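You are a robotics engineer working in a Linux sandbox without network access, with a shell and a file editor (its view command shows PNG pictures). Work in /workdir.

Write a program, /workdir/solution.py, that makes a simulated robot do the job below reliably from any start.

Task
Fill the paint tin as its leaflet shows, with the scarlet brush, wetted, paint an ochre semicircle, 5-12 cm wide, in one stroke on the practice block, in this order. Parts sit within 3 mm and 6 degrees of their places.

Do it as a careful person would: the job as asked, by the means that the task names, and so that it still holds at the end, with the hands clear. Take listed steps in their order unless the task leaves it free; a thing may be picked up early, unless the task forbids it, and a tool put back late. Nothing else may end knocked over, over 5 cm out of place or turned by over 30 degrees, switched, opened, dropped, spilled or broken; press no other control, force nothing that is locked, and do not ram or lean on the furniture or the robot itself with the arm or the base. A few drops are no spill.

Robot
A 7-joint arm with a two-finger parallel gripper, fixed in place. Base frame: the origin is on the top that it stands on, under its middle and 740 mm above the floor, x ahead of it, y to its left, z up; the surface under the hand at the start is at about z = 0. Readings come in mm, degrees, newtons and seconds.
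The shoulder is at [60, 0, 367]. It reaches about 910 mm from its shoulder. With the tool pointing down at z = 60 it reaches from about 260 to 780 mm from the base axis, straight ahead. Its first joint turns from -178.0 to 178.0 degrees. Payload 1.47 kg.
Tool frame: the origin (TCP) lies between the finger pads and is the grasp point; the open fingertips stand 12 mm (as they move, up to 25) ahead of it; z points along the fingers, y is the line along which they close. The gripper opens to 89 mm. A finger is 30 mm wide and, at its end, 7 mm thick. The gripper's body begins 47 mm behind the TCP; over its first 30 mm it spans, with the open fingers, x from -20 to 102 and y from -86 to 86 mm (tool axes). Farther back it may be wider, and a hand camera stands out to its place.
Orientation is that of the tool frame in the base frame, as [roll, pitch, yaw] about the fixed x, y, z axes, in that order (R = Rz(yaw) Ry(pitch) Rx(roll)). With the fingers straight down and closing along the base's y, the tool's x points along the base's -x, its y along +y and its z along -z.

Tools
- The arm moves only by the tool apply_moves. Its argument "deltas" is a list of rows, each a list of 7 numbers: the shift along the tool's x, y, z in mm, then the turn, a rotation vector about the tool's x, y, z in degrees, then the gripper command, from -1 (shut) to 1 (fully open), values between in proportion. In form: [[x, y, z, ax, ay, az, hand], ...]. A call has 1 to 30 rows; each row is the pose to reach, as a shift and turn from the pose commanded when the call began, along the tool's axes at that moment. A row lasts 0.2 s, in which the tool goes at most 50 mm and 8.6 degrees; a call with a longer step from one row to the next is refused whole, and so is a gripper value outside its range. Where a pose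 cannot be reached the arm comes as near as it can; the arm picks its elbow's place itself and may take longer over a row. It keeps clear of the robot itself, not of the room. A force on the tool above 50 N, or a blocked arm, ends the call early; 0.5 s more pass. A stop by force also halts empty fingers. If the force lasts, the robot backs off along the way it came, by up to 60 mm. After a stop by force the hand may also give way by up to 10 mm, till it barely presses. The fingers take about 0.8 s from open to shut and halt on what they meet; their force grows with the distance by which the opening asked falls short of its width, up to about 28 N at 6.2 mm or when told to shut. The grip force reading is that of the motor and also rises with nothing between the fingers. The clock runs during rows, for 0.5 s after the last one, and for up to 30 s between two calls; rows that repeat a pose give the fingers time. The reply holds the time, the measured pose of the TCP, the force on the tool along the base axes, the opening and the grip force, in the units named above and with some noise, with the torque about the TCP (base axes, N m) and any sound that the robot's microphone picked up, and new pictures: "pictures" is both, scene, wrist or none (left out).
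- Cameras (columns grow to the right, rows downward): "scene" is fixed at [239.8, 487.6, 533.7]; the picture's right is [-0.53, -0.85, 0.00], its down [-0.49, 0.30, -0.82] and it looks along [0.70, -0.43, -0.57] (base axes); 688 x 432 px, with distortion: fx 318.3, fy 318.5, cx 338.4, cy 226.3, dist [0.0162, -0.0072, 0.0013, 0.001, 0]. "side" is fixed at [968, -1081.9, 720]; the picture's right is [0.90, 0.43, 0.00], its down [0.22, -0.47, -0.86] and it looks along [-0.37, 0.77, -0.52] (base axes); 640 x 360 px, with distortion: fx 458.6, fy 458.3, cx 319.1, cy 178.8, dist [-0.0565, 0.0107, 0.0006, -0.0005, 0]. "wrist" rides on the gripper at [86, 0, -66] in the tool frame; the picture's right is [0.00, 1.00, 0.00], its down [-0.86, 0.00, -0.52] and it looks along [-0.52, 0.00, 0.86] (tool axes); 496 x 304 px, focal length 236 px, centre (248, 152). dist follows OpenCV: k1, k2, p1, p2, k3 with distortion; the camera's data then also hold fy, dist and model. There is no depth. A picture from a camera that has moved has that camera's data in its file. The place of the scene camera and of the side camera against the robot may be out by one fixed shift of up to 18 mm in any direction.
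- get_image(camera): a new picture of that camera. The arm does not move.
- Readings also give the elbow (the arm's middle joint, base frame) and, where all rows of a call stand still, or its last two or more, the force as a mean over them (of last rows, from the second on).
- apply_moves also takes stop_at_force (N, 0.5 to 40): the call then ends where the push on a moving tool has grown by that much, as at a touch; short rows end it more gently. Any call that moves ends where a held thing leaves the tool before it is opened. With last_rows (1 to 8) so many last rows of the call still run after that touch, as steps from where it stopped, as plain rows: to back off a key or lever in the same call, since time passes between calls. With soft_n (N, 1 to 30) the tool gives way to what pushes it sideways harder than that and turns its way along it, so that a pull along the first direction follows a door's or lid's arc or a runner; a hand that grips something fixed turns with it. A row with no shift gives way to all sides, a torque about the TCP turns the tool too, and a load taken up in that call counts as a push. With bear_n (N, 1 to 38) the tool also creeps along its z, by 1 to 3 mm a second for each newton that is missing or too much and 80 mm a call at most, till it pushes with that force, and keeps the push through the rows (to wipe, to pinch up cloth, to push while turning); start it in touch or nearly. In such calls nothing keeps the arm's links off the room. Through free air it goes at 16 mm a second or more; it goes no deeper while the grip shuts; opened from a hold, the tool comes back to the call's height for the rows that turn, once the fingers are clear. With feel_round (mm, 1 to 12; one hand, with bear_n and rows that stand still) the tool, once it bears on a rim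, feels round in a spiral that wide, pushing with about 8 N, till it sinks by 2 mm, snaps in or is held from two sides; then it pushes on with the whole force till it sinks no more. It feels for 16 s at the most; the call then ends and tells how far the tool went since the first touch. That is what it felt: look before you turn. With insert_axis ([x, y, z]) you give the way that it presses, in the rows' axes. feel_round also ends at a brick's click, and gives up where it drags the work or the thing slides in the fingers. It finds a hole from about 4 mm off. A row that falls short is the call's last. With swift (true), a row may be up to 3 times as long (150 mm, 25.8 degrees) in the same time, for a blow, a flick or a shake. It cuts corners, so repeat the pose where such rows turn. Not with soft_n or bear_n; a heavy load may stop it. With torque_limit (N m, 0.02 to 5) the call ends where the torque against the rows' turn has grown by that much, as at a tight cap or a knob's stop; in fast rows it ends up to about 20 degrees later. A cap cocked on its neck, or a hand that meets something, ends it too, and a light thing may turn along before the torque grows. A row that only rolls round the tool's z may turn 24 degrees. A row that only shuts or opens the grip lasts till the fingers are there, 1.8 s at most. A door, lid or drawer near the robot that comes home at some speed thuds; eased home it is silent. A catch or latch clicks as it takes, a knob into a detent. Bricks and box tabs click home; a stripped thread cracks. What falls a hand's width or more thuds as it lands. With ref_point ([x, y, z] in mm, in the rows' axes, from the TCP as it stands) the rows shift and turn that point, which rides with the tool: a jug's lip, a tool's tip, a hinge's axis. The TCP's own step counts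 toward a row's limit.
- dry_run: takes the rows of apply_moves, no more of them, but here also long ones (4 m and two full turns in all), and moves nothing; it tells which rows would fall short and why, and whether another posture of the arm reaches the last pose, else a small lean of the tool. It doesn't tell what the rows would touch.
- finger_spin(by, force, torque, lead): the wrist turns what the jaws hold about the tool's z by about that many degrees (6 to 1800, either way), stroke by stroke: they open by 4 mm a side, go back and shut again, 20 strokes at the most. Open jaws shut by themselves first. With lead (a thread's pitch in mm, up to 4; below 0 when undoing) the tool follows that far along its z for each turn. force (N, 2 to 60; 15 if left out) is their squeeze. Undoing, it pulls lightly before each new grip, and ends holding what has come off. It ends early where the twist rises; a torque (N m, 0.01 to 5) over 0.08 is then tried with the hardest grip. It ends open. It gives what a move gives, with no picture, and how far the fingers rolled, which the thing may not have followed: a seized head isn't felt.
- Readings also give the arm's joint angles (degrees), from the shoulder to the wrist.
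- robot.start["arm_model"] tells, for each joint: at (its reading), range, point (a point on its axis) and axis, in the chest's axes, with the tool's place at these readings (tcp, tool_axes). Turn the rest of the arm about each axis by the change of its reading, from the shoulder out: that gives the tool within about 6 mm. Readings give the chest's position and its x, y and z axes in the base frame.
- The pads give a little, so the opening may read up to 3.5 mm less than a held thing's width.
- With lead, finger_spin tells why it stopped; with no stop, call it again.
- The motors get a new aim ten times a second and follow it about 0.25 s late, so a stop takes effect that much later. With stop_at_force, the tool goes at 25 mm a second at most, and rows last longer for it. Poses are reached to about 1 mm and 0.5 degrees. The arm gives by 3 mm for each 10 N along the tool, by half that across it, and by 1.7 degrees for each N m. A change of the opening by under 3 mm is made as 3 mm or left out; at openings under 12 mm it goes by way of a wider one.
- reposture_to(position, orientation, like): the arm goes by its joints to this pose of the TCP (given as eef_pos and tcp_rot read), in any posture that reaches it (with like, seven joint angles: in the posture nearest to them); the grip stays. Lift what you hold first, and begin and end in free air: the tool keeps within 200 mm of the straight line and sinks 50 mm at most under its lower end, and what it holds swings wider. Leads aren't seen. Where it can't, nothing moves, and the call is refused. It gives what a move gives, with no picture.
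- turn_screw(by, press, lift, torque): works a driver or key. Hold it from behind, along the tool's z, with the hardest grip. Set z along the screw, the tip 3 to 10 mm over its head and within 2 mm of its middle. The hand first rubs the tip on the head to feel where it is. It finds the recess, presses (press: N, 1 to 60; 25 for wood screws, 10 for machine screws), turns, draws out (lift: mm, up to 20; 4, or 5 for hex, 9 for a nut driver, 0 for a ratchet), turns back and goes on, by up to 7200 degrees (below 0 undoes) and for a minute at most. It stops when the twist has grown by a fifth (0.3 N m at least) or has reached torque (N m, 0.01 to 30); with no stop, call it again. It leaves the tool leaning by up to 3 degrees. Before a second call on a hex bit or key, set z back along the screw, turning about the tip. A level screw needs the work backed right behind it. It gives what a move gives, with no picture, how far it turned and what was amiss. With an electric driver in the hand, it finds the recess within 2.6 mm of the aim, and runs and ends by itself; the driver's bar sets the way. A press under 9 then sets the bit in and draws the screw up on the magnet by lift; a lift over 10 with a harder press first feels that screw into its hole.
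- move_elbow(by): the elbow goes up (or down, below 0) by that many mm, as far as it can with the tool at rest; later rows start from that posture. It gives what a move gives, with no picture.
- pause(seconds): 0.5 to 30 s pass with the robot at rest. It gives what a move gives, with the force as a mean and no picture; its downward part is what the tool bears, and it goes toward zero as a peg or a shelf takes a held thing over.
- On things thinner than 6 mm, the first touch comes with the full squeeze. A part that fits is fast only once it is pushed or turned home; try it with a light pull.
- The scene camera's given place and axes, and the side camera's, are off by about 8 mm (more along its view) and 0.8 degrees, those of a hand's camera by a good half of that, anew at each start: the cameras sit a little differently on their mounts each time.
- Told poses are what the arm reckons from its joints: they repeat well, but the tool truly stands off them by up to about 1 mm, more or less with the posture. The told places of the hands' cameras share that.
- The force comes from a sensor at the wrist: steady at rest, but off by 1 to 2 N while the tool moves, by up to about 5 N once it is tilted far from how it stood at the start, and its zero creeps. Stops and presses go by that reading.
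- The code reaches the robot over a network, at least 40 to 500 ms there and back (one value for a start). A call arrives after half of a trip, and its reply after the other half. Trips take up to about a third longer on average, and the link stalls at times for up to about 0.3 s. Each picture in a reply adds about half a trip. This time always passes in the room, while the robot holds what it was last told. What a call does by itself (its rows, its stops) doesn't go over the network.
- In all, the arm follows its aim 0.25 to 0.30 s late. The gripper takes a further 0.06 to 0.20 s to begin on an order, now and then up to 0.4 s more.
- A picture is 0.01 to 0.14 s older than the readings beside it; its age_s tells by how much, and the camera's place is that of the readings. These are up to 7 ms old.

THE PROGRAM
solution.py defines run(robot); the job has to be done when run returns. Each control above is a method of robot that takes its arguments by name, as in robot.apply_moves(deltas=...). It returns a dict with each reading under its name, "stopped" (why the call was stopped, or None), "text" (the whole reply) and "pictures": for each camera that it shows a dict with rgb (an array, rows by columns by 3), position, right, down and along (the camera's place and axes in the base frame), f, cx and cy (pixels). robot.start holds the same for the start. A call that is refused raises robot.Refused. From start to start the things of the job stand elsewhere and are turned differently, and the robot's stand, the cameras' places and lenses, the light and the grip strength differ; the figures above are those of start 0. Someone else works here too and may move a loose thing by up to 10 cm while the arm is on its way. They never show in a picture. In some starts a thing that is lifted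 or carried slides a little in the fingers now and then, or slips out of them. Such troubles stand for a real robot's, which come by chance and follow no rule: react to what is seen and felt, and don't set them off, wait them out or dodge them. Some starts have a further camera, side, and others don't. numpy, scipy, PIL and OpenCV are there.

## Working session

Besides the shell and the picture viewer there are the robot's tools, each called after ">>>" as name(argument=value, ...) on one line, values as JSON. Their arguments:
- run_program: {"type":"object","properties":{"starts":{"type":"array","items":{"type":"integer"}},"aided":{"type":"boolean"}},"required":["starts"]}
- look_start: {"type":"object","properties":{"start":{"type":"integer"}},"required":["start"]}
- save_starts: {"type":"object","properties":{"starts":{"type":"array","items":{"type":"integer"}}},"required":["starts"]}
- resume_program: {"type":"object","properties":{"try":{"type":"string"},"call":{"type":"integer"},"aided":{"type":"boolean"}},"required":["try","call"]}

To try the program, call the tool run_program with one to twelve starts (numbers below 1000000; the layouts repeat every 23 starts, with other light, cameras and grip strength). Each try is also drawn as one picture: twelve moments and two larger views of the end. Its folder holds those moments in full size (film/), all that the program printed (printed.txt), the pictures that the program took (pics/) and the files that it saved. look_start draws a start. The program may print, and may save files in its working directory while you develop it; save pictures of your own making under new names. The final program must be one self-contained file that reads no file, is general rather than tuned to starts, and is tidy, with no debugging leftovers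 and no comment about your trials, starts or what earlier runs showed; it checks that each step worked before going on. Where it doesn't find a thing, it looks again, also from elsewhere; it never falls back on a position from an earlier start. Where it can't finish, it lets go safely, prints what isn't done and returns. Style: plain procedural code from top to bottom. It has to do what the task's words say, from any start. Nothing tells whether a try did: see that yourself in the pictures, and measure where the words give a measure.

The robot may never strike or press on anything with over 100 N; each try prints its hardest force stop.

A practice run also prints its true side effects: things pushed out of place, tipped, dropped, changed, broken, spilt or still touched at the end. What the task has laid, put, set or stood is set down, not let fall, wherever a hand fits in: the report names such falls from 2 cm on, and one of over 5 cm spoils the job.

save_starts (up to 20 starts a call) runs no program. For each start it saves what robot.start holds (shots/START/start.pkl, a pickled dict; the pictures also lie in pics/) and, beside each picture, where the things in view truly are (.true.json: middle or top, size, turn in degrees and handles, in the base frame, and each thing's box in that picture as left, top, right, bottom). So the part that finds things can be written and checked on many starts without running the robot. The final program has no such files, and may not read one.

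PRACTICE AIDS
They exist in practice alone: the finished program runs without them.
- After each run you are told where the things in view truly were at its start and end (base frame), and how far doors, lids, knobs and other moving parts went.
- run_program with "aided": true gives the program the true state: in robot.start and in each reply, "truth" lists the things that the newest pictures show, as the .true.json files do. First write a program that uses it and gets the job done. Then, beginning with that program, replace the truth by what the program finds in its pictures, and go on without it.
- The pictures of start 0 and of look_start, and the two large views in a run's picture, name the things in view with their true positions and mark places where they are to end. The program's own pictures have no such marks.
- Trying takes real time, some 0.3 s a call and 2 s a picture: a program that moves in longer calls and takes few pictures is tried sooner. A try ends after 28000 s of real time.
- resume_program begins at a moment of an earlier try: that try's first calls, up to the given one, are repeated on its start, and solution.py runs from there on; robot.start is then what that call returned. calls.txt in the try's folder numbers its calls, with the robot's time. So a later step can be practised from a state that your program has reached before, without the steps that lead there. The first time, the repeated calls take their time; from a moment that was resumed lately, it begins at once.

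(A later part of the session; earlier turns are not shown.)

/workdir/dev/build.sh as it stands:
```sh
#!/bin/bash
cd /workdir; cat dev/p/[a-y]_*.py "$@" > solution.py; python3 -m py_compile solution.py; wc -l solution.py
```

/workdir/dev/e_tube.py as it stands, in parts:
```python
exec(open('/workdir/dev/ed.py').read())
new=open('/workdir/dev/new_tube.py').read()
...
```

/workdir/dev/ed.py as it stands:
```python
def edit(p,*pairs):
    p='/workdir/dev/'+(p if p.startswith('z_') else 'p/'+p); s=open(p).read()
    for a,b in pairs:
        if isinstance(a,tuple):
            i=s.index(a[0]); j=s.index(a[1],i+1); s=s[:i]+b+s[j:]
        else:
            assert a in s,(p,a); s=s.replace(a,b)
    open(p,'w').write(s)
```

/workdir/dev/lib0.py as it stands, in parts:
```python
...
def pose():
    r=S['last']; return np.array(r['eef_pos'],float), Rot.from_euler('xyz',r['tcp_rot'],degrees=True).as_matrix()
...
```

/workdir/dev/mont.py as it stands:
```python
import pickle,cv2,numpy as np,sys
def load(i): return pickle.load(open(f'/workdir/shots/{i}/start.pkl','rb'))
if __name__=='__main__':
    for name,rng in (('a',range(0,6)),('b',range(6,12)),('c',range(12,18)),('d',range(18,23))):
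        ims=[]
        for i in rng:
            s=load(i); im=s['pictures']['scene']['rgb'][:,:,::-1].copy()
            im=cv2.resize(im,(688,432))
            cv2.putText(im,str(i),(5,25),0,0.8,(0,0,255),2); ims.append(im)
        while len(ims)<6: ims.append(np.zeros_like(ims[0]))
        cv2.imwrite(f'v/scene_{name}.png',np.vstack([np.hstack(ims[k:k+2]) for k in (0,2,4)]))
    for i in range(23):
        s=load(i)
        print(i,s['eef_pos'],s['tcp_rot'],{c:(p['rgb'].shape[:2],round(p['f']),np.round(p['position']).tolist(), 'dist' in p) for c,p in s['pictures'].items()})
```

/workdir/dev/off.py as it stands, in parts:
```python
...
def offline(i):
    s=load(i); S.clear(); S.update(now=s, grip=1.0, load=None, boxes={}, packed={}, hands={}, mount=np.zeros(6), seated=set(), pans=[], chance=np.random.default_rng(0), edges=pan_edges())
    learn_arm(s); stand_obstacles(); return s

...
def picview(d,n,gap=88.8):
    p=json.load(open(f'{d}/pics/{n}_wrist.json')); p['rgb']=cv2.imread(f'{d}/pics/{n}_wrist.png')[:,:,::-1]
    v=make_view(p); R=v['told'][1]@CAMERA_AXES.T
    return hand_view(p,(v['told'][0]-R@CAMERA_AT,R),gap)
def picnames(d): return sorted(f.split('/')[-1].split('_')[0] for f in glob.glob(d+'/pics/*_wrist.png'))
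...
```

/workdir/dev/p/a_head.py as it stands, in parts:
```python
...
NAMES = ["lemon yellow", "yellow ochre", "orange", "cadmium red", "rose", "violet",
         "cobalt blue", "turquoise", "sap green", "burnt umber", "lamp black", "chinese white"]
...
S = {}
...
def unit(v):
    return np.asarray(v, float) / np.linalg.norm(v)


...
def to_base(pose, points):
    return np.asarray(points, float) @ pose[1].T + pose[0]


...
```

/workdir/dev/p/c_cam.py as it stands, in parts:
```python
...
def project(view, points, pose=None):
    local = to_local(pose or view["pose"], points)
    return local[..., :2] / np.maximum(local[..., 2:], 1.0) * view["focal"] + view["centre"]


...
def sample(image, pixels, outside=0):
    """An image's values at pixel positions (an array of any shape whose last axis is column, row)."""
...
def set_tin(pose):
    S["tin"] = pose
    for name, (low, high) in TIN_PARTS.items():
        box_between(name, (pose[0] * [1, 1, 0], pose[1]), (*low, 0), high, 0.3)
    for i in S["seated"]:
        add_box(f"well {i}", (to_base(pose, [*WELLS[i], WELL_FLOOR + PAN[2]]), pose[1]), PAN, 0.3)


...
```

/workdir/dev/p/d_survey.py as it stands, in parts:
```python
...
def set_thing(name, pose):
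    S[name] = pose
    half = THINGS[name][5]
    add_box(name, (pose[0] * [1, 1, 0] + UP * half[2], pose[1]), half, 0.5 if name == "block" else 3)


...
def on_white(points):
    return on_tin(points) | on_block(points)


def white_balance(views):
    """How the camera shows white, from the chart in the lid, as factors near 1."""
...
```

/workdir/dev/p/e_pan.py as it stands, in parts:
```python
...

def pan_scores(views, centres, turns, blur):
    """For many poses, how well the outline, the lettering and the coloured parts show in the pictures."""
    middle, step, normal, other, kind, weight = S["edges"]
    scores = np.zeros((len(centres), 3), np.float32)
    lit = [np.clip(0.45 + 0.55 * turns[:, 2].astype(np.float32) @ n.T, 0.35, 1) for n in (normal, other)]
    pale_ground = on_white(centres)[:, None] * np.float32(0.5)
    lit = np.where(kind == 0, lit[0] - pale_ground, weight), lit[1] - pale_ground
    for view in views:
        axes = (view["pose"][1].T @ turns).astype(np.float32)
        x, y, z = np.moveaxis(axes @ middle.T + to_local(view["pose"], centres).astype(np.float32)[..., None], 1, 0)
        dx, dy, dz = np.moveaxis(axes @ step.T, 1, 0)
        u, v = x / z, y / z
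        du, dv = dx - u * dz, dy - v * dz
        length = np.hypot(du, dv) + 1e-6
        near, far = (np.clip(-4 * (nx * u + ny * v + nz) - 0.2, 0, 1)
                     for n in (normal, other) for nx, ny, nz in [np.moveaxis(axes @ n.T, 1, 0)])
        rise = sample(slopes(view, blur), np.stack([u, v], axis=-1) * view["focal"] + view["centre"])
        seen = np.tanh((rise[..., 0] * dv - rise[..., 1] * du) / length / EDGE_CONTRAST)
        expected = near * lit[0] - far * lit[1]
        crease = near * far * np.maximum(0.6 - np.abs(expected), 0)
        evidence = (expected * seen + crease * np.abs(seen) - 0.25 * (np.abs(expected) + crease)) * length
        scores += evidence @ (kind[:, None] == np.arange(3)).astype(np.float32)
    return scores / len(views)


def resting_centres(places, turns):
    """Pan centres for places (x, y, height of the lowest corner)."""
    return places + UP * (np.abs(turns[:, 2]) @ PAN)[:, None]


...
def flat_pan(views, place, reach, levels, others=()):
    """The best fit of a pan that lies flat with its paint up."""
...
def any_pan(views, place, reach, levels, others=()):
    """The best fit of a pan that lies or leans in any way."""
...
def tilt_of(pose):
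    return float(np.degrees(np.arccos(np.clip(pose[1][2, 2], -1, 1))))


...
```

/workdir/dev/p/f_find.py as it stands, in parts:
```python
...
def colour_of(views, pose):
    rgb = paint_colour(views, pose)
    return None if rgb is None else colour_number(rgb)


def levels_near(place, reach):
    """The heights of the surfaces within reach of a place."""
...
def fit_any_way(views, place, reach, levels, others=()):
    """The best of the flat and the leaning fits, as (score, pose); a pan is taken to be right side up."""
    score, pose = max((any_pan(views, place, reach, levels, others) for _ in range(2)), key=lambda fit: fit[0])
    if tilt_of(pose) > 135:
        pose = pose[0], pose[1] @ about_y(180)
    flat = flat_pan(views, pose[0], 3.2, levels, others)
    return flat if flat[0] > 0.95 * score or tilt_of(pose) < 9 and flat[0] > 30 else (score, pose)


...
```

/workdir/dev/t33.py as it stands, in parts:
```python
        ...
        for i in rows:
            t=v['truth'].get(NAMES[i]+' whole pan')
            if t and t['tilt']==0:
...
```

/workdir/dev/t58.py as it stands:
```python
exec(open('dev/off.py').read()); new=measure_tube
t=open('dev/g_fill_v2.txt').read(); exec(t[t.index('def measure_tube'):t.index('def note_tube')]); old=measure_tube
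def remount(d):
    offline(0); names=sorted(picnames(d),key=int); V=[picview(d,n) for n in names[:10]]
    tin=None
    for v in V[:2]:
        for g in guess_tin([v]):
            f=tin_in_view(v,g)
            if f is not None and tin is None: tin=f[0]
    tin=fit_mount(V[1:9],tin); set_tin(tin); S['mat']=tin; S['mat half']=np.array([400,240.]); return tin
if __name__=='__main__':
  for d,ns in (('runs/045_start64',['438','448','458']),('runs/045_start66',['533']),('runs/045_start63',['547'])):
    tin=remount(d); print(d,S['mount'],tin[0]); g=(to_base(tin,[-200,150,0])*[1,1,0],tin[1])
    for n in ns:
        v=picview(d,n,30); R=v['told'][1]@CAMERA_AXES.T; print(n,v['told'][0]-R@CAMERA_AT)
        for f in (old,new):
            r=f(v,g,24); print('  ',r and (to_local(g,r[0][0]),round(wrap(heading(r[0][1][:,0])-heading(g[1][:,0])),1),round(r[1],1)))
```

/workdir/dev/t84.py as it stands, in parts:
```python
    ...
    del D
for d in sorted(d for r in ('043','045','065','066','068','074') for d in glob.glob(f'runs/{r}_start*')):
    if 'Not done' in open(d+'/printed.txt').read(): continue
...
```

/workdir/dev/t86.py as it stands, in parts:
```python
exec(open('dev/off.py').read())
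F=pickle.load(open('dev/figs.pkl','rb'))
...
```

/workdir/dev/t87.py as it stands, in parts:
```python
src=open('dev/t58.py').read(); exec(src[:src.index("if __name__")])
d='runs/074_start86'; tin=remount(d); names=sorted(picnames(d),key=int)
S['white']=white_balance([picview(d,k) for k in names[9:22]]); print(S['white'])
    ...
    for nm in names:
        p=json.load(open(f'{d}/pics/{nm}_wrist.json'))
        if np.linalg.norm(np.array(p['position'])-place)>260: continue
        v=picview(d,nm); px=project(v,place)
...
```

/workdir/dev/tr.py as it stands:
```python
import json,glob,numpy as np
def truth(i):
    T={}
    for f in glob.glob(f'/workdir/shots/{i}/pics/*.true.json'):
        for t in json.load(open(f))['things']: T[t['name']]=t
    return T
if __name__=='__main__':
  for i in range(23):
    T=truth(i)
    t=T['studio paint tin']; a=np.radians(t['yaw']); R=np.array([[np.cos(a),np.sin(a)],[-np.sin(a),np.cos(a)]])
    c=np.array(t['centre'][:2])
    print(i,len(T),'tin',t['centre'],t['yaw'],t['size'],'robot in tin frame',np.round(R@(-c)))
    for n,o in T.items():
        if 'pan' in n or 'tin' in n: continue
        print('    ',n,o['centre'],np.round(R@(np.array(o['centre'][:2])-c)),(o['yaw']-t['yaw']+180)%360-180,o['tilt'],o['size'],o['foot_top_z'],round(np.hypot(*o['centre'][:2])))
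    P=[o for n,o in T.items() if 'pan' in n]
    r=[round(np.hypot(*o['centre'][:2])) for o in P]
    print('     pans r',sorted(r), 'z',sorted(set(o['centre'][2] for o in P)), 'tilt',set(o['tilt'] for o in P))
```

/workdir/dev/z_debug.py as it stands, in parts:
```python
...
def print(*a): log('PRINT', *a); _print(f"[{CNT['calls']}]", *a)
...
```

View /workdir/v/a.png

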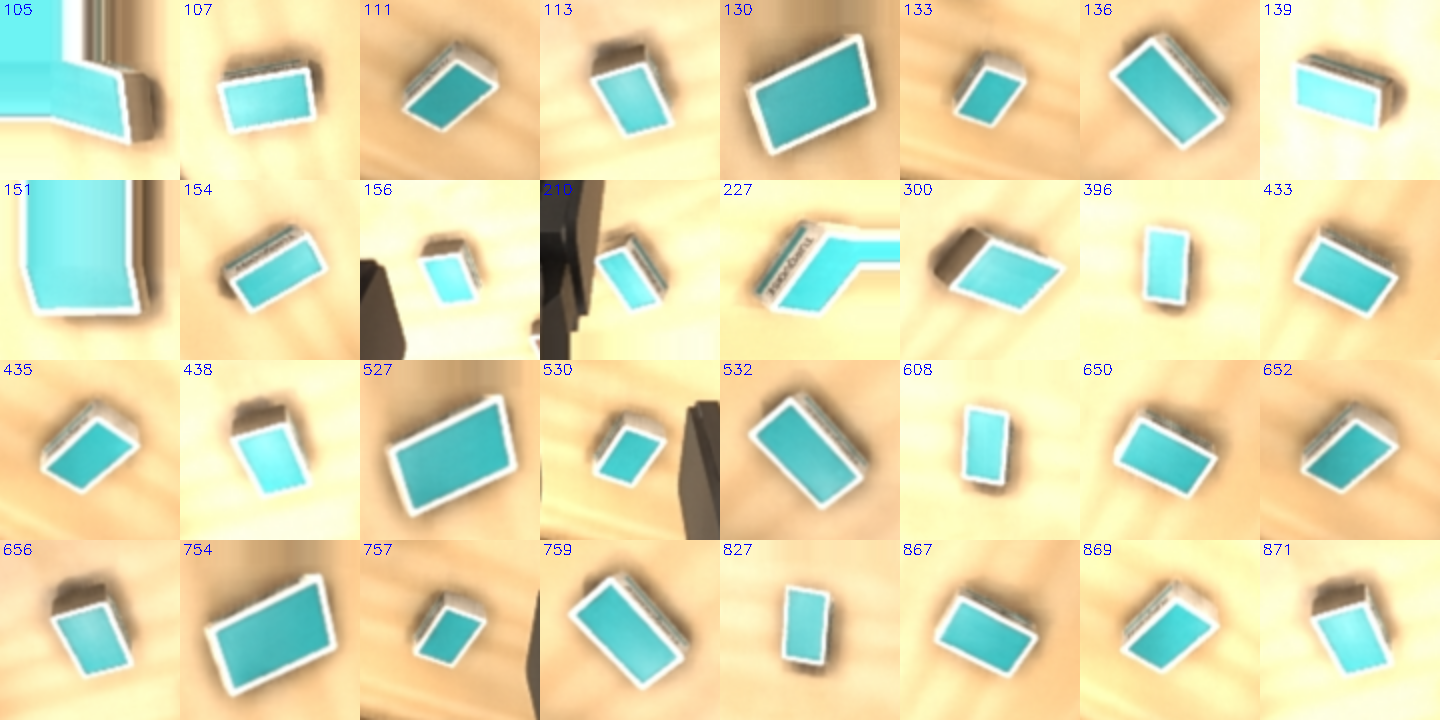

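```bash
cd /workdir && cat > dev/t88.py <<'EOF'
src=open('dev/t58.py').read(); exec(src[:src.index("if __name__")])
d='runs/074_start86'; tin=remount(d); names=sorted(picnames(d),key=int)
S['white']=white_balance([picview(d,k) for k in names[9:22]])
S['mat']=(to_base(tin,[0,75,0]),tin[1]); S['mat half']=np.array([400,160.]); set_thing('block',(to_base(tin,[205,-10,0]),tin[1]))
f=lambda r:f"{r[0]:.0f} {r[1][0].round(0)} tilt {tilt_of(r[1]):.0f}"
for tr in ((107,111,113),(433,435,438),(650,652,656),(867,869,871),(1081,1083,1085),(1298,1300,1302)):
    V=[picview(d,str(n)) for n in tr]; v=V[0]
    place=v['pose'][0]+165*v['pose'][1]@unit([0,-0.08,1]); place[2]=5.5; lv=levels_near(place,26)
    fl=flat_pan(V,place,11,lv); aw=fit_any_way(V,place,11,lv)
    print(tr,place.round(),lv,'flat',f(fl),pan_scores(V,fl[1][0][None],fl[1][1][None],0.6)[0],'| any',f(any_pan(V,place,11,lv)),'| chosen',f(aw),colour_of(V,aw[1]))
EOF
python3 dev/t88.py
```

```text
(107, 111, 113) [ 235. -147.    6.] [0.0] flat 41 [ 236. -141.    6.] tilt 0 [-5.43  0.81 45.34] | any 71 [ 236. -142.    7.] tilt 1 | chosen 41 [ 236. -141.    6.] tilt 0 7
(433, 435, 438) [ 236. -144.    6.] [0.0] flat 41 [ 236. -141.    5.] tilt 0 [-7.8   1.62 46.89] | any 56 [ 236. -142.    6.] tilt 2 | chosen 41 [ 236. -141.    6.] tilt 0 7
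(650, 652, 656) [ 236. -146.    6.] [0.0] flat 39 [ 236. -142.    6.] tilt 0 [-10.52   0.35  48.8 ] | any 73 [ 236. -142.    6.] tilt 1 | chosen 39 [ 236. -142.    5.] tilt 0 7
(867, 869, 871) [ 236. -145.    6.] [0.0] flat 42 [ 236. -141.    5.] tilt 0 [-4.63  0.66 45.81] | any 61 [ 236. -142.    6.] tilt 1 | chosen 42 [ 236. -141.    5.] tilt 0 7
(1081, 1083, 1085) [ 235. -146.    6.] [0.0] flat 39 [ 236. -141.    5.] tilt 0 [-8.65  1.23 46.47] | any 66 [ 236. -142.    6.] tilt 1 | chosen 39 [ 236. -141.    5.] tilt 0 7
(1298, 1300, 1302) [ 236. -146.    6.] [0.0] flat 36 [ 236. -142.    5.] tilt 0 [-12.65   1.17  47.35] | any 64 [ 236. -142.    7.] tilt 0 | chosen 36 [ 236. -142.    5.] tilt 0 7
```

```bash
cd /workdir && cat > dev/t89.py <<'EOF'
src=open('dev/t58.py').read(); exec(src[:src.index("if __name__")])
out=[]
dirs=sorted(d for r in ('043','045','065','068','074') for d in glob.glob(f'runs/{r}_start*'))
for d in dirs[int(sys.argv[1])::2]:
    if len(picnames(d))<30: continue
    n=int(d.split('start')[1]); names=sorted(picnames(d),key=int); tin=remount(d); T=truth(n%23)
    white=white_balance([picview(d,k) for k in names[9:22]])
    cams=[]
    for nm in names[15:75]:
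        p=json.load(open(f'{d}/pics/{nm}_wrist.json')); o=np.array(p['position']); R=np.c_[p['right'],p['down'],p['along']]
        cams.append((nm,o+165*R@unit([0,-0.08,1])))
    for k,name in enumerate(NAMES):
        t=T[name+' whole pan']; c=np.array(t['centre'],float)
        if t['tilt']!=0 or (c[2]>8 and k not in (0,11)): continue
        got=[nm for nm,at in cams if np.linalg.norm((at-c)[:2])<16 and abs(at[2]-c[2])<22][:3]
        if not got: continue
        V=[picview(d,nm) for nm in got]
        for v in V: v['rgb']=v['rgb'].astype('u1')
        out.append((n,k,c,tin,white,V))
pickle.dump(out,open(f'/tmp/pans{sys.argv[1]}.pkl','wb')); print(len(out))
EOF
(timeout 560 python3 dev/t89.py 0 & timeout 560 python3 dev/t89.py 1; wait); ls -la /tmp/pans*.pkl
```

```text
107
111
-rw-r--r-- 1 agent agent 154550021 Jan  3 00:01 /tmp/pans0.pkl
-rw-r--r-- 1 agent agent 164209060 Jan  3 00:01 /tmp/pans1.pkl
```

```bash
cd /workdir && cat > dev/t90.py <<'EOF'
exec(open('dev/off.py').read())
old=pan_scores
t=open('dev/p/e_pan.py').read(); t=t[t.index('def pan_scores'):t.index('def resting_centres')]
t=t.replace("""    pale_ground = on_white(centres)[:, None] * np.float32(0.5)
    lit = np.where(kind == 0, lit[0] - pale_ground, weight), lit[1] - pale_ground
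    for view in views:
""","""    faces = lit
    for view in views:
        pale_ground = np.maximum(on_white(centres) * np.float32(0.5), ground(view, centres))[:, None]
        lit = np.where(kind == 0, faces[0] - pale_ground, weight), faces[1] - pale_ground
""")
exec(t); new=pan_scores
def ground(view,centres):
    if 'ground' not in view:
        rgb=view['rgb']/S['white']; w=np.clip(1.3*rgb.min(axis=2)-0.3*rgb.max(axis=2),0,255).astype('u1')
        view['g']=cv2.medianBlur(w,91).astype('f4'); view['ground']=np.interp(view['g'],[120,180],[0,0.5]).astype('f4')
    return sample(view['ground'],project(view,centres))
offline(0); rows=[]
for n,k,c,tin,white,V in pickle.load(open(f'/tmp/pans{sys.argv[1]}.pkl','rb')):
    set_tin(tin); S['white']=white; set_thing('block',(to_base(tin,[205,-10,0]),tin[1]))
    for v in V: v['rgb']=v['rgb'].astype('f4')
    lv=[0.0 if c[2]<8 else 12.0]; r=[]
    for pan_scores in (old,new):
        a=flat_pan(V[:1],c,3.2,lv); b=flat_pan(V,c,3.2,lv)
        r+=[a[0],b[0],np.linalg.norm((b[1][0]-c)[:2])]
    rows.append((n,k,c[2],len(V),np.mean([sample(v['g'],project(v,c[None]))[0] for v in V]),*r))
    V.clear()
np.save(f'/tmp/rows{sys.argv[1]}.npy',np.array(rows))
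EOF
(timeout 560 python3 dev/t90.py 0 & timeout 560 python3 dev/t90.py 1; wait); python3 - <<'EOF'
import numpy as np
np.set_printoptions(suppress=True,precision=1,linewidth=150)
R=np.r_[np.load('/tmp/rows0.npy'),np.load('/tmp/rows1.npy')]
print('start colour z nviews ground | old 1v,3v,err | new 1v,3v,err')
print(R[np.argsort(np.minimum(R[:,5],R[:,6]))][:22])
print('brightest'); print(R[np.argsort(-R[:,4])][:14])
print(np.percentile(R[:,4],(5,50,90,97)))
EOF
```

```text
start colour z nviews ground | old 1v,3v,err | new 1v,3v,err
[[ 98.    5.    6.    2.  143.   11.1  -8.7   4.8  10.   -6.1   4.8]
 [ 83.    0.   18.    2.  127.5 105.9  27.9   0.4 103.4  27.5   0.4]
 [ 75.    0.   18.    2.  127.6 122.5  37.8   0.6 122.   39.    0.6]
 [100.    0.    6.    3.  144.1  96.3  39.    1.4  87.4  41.5   1.3]
 [ 86.    7.    6.    3.  167.   63.9  40.8   1.4  62.4  52.9   1.4]
 [ 63.    7.    6.    3.  131.1  70.2  51.1   1.2  67.9  52.7   1.2]
 [ 46.    0.   18.    3.  102.7 130.3  51.4   0.8 130.1  51.7   0.7]
 [ 62.   11.   18.    3.  126.1  67.3  53.7   1.6  67.3  51.9   1.7]
 [ 76.    9.    6.    3.  104.6  99.   53.9   1.2  98.8  53.8   1.1]
 [ 99.    0.    6.    3.  121.2  97.8  54.4   0.4  98.   56.7   0.3]
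 [ 55.   11.   18.    3.  137.5  61.1  54.4   1.   52.8  45.3   1. ]
 [ 92.    4.    6.    3.  118.1 133.1  55.1   1.4 133.1  56.3   1.3]
 [ 82.   11.   18.    3.  112.7  61.8  55.4   1.   61.8  54.4   1. ]
 [100.   11.   18.    3.  100.   69.8  57.1   0.7  69.8  57.2   0.8]
 [ 86.   11.   18.    3.  136.   67.   57.6   2.   58.2  50.6   2. ]
 [101.   11.   18.    3.  115.8  65.7  57.7   2.3  65.7  57.7   2.3]
 [ 94.   11.   18.    3.  102.   76.1  58.    1.2  76.2  58.2   1.3]
 [ 88.   11.   18.    3.  103.6  60.6  58.4   1.5  60.7  58.4   1.5]
 [ 87.   11.   18.    3.  114.5  62.8  58.5   1.1  62.8  57.9   1.1]
 [ 57.   11.   18.    3.  138.8  61.7  59.4   0.2  51.2  50.6   0.2]
 [ 76.    0.    6.    2.  117.5 105.6  59.6   1.8 104.5  59.    1.7]
 [ 48.   11.   18.    3.   95.7  65.3  59.8   0.2  65.3  59.8   0.1]]
brightest
[[ 81.    8.    6.    1.  178.3 102.9 102.9   0.8  85.6  85.6   0.8]
 [ 81.   10.    6.    3.  170.8  96.5  98.    0.6  83.8  94.5   0.7]
 [ 86.    9.    6.    3.  168.7  84.   62.1   2.2  79.1  63.    2.1]
 [ 86.    7.    6.    3.  167.   63.9  40.8   1.4  62.4  52.9   1.4]
 [ 65.    4.    6.    2.  161.9 112.6  89.6   0.8  99.8  87.    0.8]
 [ 54.    9.    6.    1.  158.4 101.9 102.    0.8  89.8  89.9   0.8]
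 [ 54.    0.    6.    3.  155.   92.5  77.    0.6  82.5  72.7   0.6]
 [ 54.    4.    6.    3.  154.9  90.   90.8   0.8  79.6  82.6   0.8]
 [ 57.    8.    6.    1.  154.   97.5  97.6   0.7  85.8  86.1   0.8]
 [ 58.    8.    6.    2.  153.4 103.4 100.1   1.2  88.9  90.9   1.1]
 [ 90.    7.    6.    3.  153.   90.3  90.8   0.5  81.   80.5   0.5]
 [ 77.    9.    6.    1.  152.6 115.9 115.8   0.5 107.3 107.2   0.5]
 [ 57.    9.    6.    1.  151.9  93.3  93.4   1.5  86.6  86.7   1.5]
 [100.    9.    6.    1.  150.  112.  112.1   1.4 103.2 103.2   1.4]]
[ 97.8 123.8 146.1 154.9]
```

```bash
cd /workdir && rm -f /tmp/pans0.pkl /tmp/pans1.pkl && python3 - <<'EOF'
exec(open('/workdir/dev/ed.py').read())
edit('f_find.py',
('''    return flat if flat[0] > 0.95 * score or tilt_of(pose) < 9 and flat[0] > 30 else (score, pose)
''','''    if flat[0] > 0.95 * score or tilt_of(pose) < 9 and flat[0] > 30:
        return flat if on_white(pose[0]) else (max(score, flat[0]), flat[1])
    return score, pose
'''))
EOF
python3 dev/t88.py | sed 's/.*| chosen/chosen/'; dev/build.sh && cp solution.py dev/sol_v6.py && awk 'length>120' solution.py | wc -l
```

```text
chosen 71 [ 236. -141.    6.] tilt 0 7
chosen 56 [ 236. -141.    6.] tilt 0 7
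chosen 73 [ 236. -142.    5.] tilt 0 7
chosen 62 [ 236. -141.    5.] tilt 0 7
chosen 67 [ 236. -141.    5.] tilt 0 7
chosen 65 [ 236. -142.    5.] tilt 0 7
2256 solution.py
0
```

>>> run_program(starts=[86,95])

```text
start 86: the program ran to its end; ended at 820 s after 445 calls; force stops 0; side effects: none; picture: runs/076_start86/film.png
truly, at the start (base frame, mm): studio paint tin middle [509.0, -184.0, 17.0], turned -45.0 degrees; lemon yellow whole pan middle [415.0, -227.0, 6.0], turned 38.0 degrees; yellow ochre whole pan middle [341.0, -147.0, 14.0], turned -83.0 degrees; orange whole pan middle [555.0, 91.0, 18.0], turned -176.0 degrees; cadmium red whole pan middle [397.0, 31.0, 18.0], turned 126.0 degrees; rose whole pan middle [366.0, -57.0, 18.0], turned -82.0 degrees; violet whole pan middle [286.0, -24.0, 18.0], turned 152.0 degrees; cobalt blue whole pan middle [453.0, 168.0, 18.0], turned 57.0 degrees; turquoise whole pan middle [236.0, -140.0, 6.0], turned 132.0 degrees; sap green whole pan middle [493.0, -352.0, 6.0], turned -107.0 degrees; burnt umber whole pan middle [218.0, -206.0, 6.0], turned 137.0 degrees; lamp black whole pan middle [288.0, 47.0, 18.0], turned 88.0 degrees; chinese white whole pan middle [513.0, 130.0, 18.0], turned -176.0 degrees; travel brush tube middle [474.0, 64.0, 24.0], turned -45.0 degrees; scarlet brush middle [767.0, -315.0, 27.0], turned 135.0 degrees; practice block middle [647.0, -336.0, 16.0], turned -45.0 degrees
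truly, at the end (base frame, mm): studio paint tin middle [509.0, -184.0, 17.0], turned -45.0 degrees; lemon yellow whole pan middle [492.0, -117.0, 22.0], turned 135.0 degrees; yellow ochre whole pan middle [509.0, -134.0, 22.0], turned 135.0 degrees; orange whole pan middle [525.0, -150.0, 22.0], turned -45.0 degrees; cadmium red whole pan middle [542.0, -167.0, 22.0], turned -45.0 degrees; rose whole pan middle [559.0, -184.0, 22.0], turned -45.0 degrees; violet whole pan middle [576.0, -201.0, 22.0], turned 135.0 degrees; cobalt blue whole pan middle [459.0, -149.0, 22.0], turned 135.0 degrees; turquoise whole pan middle [476.0, -166.0, 22.0], turned -45.0 degrees; sap green whole pan middle [493.0, -183.0, 22.0], turned -45.0 degrees; burnt umber whole pan middle [509.0, -200.0, 22.0], turned 135.0 degrees; lamp black whole pan middle [526.0, -216.0, 22.0], turned -45.0 degrees; chinese white whole pan middle [544.0, -234.0, 22.0], turned 135.0 degrees; travel brush tube middle [476.0, -217.0, 20.0], turned -45.0 degrees; scarlet brush middle [767.0, -316.0, 27.0], turned 137.0 degrees; practice block middle [647.0, -336.0, 16.0], turned -45.0 degrees
The tin is filled and the semicircle is painted.

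start 95: the program ran to its end; ended at 971 s after 473 calls; force stops 0; side effects: none; picture: runs/076_start95/film.png
truly, at the start (base frame, mm): studio paint tin middle [230.0, 360.0, 17.0], turned -90.0 degrees; lemon yellow whole pan middle [247.0, 553.0, 18.0], turned 79.0 degrees; yellow ochre whole pan middle [129.0, 636.0, 11.0], turned 50.0 degrees; orange whole pan middle [454.0, 579.0, 18.0], turned 126.0 degrees; cadmium red whole pan middle [281.0, 724.0, 18.0], turned -98.0 degrees; rose whole pan middle [63.0, 560.0, 6.0], turned 177.0 degrees; violet whole pan middle [200.0, 514.0, 18.0], turned 165.0 degrees; cobalt blue whole pan middle [331.0, 706.0, 18.0], turned 2.0 degrees; turquoise whole pan middle [222.0, 743.0, 18.0], turned -116.0 degrees; sap green whole pan middle [150.0, 493.0, 18.0], turned -147.0 degrees; burnt umber whole pan middle [200.0, 678.0, 18.0], turned 47.0 degrees; lamp black whole pan middle [127.0, 692.0, 6.0], turned 170.0 degrees; chinese white whole pan middle [469.0, 382.0, 16.0], turned -119.0 degrees; travel brush tube middle [380.0, 560.0, 24.0], turned -90.0 degrees; scarlet brush middle [320.0, 85.0, 27.0], turned 90.0 degrees; practice block middle [220.0, 155.0, 16.0], turned -90.0 degrees
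truly, at the end (base frame, mm): studio paint tin middle [230.0, 360.0, 17.0], turned -90.0 degrees; lemon yellow whole pan middle [266.0, 420.0, 22.0], turned 90.0 degrees; yellow ochre whole pan middle [265.0, 396.0, 22.0], turned -90.0 degrees; orange whole pan middle [266.0, 372.0, 22.0], turned 90.0 degrees; cadmium red whole pan middle [265.0, 348.0, 22.0], turned 90.0 degrees; rose whole pan middle [266.0, 325.0, 22.0], turned 90.0 degrees; violet whole pan middle [266.0, 301.0, 22.0], turned 91.0 degrees; cobalt blue whole pan middle [219.0, 420.0, 22.0], turned 90.0 degrees; turquoise whole pan middle [220.0, 396.0, 22.0], turned -90.0 degrees; sap green whole pan middle [220.0, 372.0, 22.0], turned -91.0 degrees; burnt umber whole pan middle [220.0, 349.0, 22.0], turned 90.0 degrees; lamp black whole pan middle [220.0, 325.0, 22.0], turned -90.0 degrees; chinese white whole pan middle [220.0, 301.0, 22.0], turned 90.0 degrees; travel brush tube middle [183.0, 360.0, 20.0], turned -90.0 degrees; scarlet brush middle [321.0, 83.0, 27.0], turned 92.0 degrees; practice block middle [220.0, 155.0, 16.0], turned -90.0 degrees
The tin is filled and the semicircle is painted.
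```

```bash
cd /workdir && python3 dev/review.py 076
```

```text
86 figures (w x h mm): [(76.0, 48.0)] rgb [217. 144.  39.]
95 figures (w x h mm): [(77.0, 49.0)] rgb [209. 148.  45.]
```

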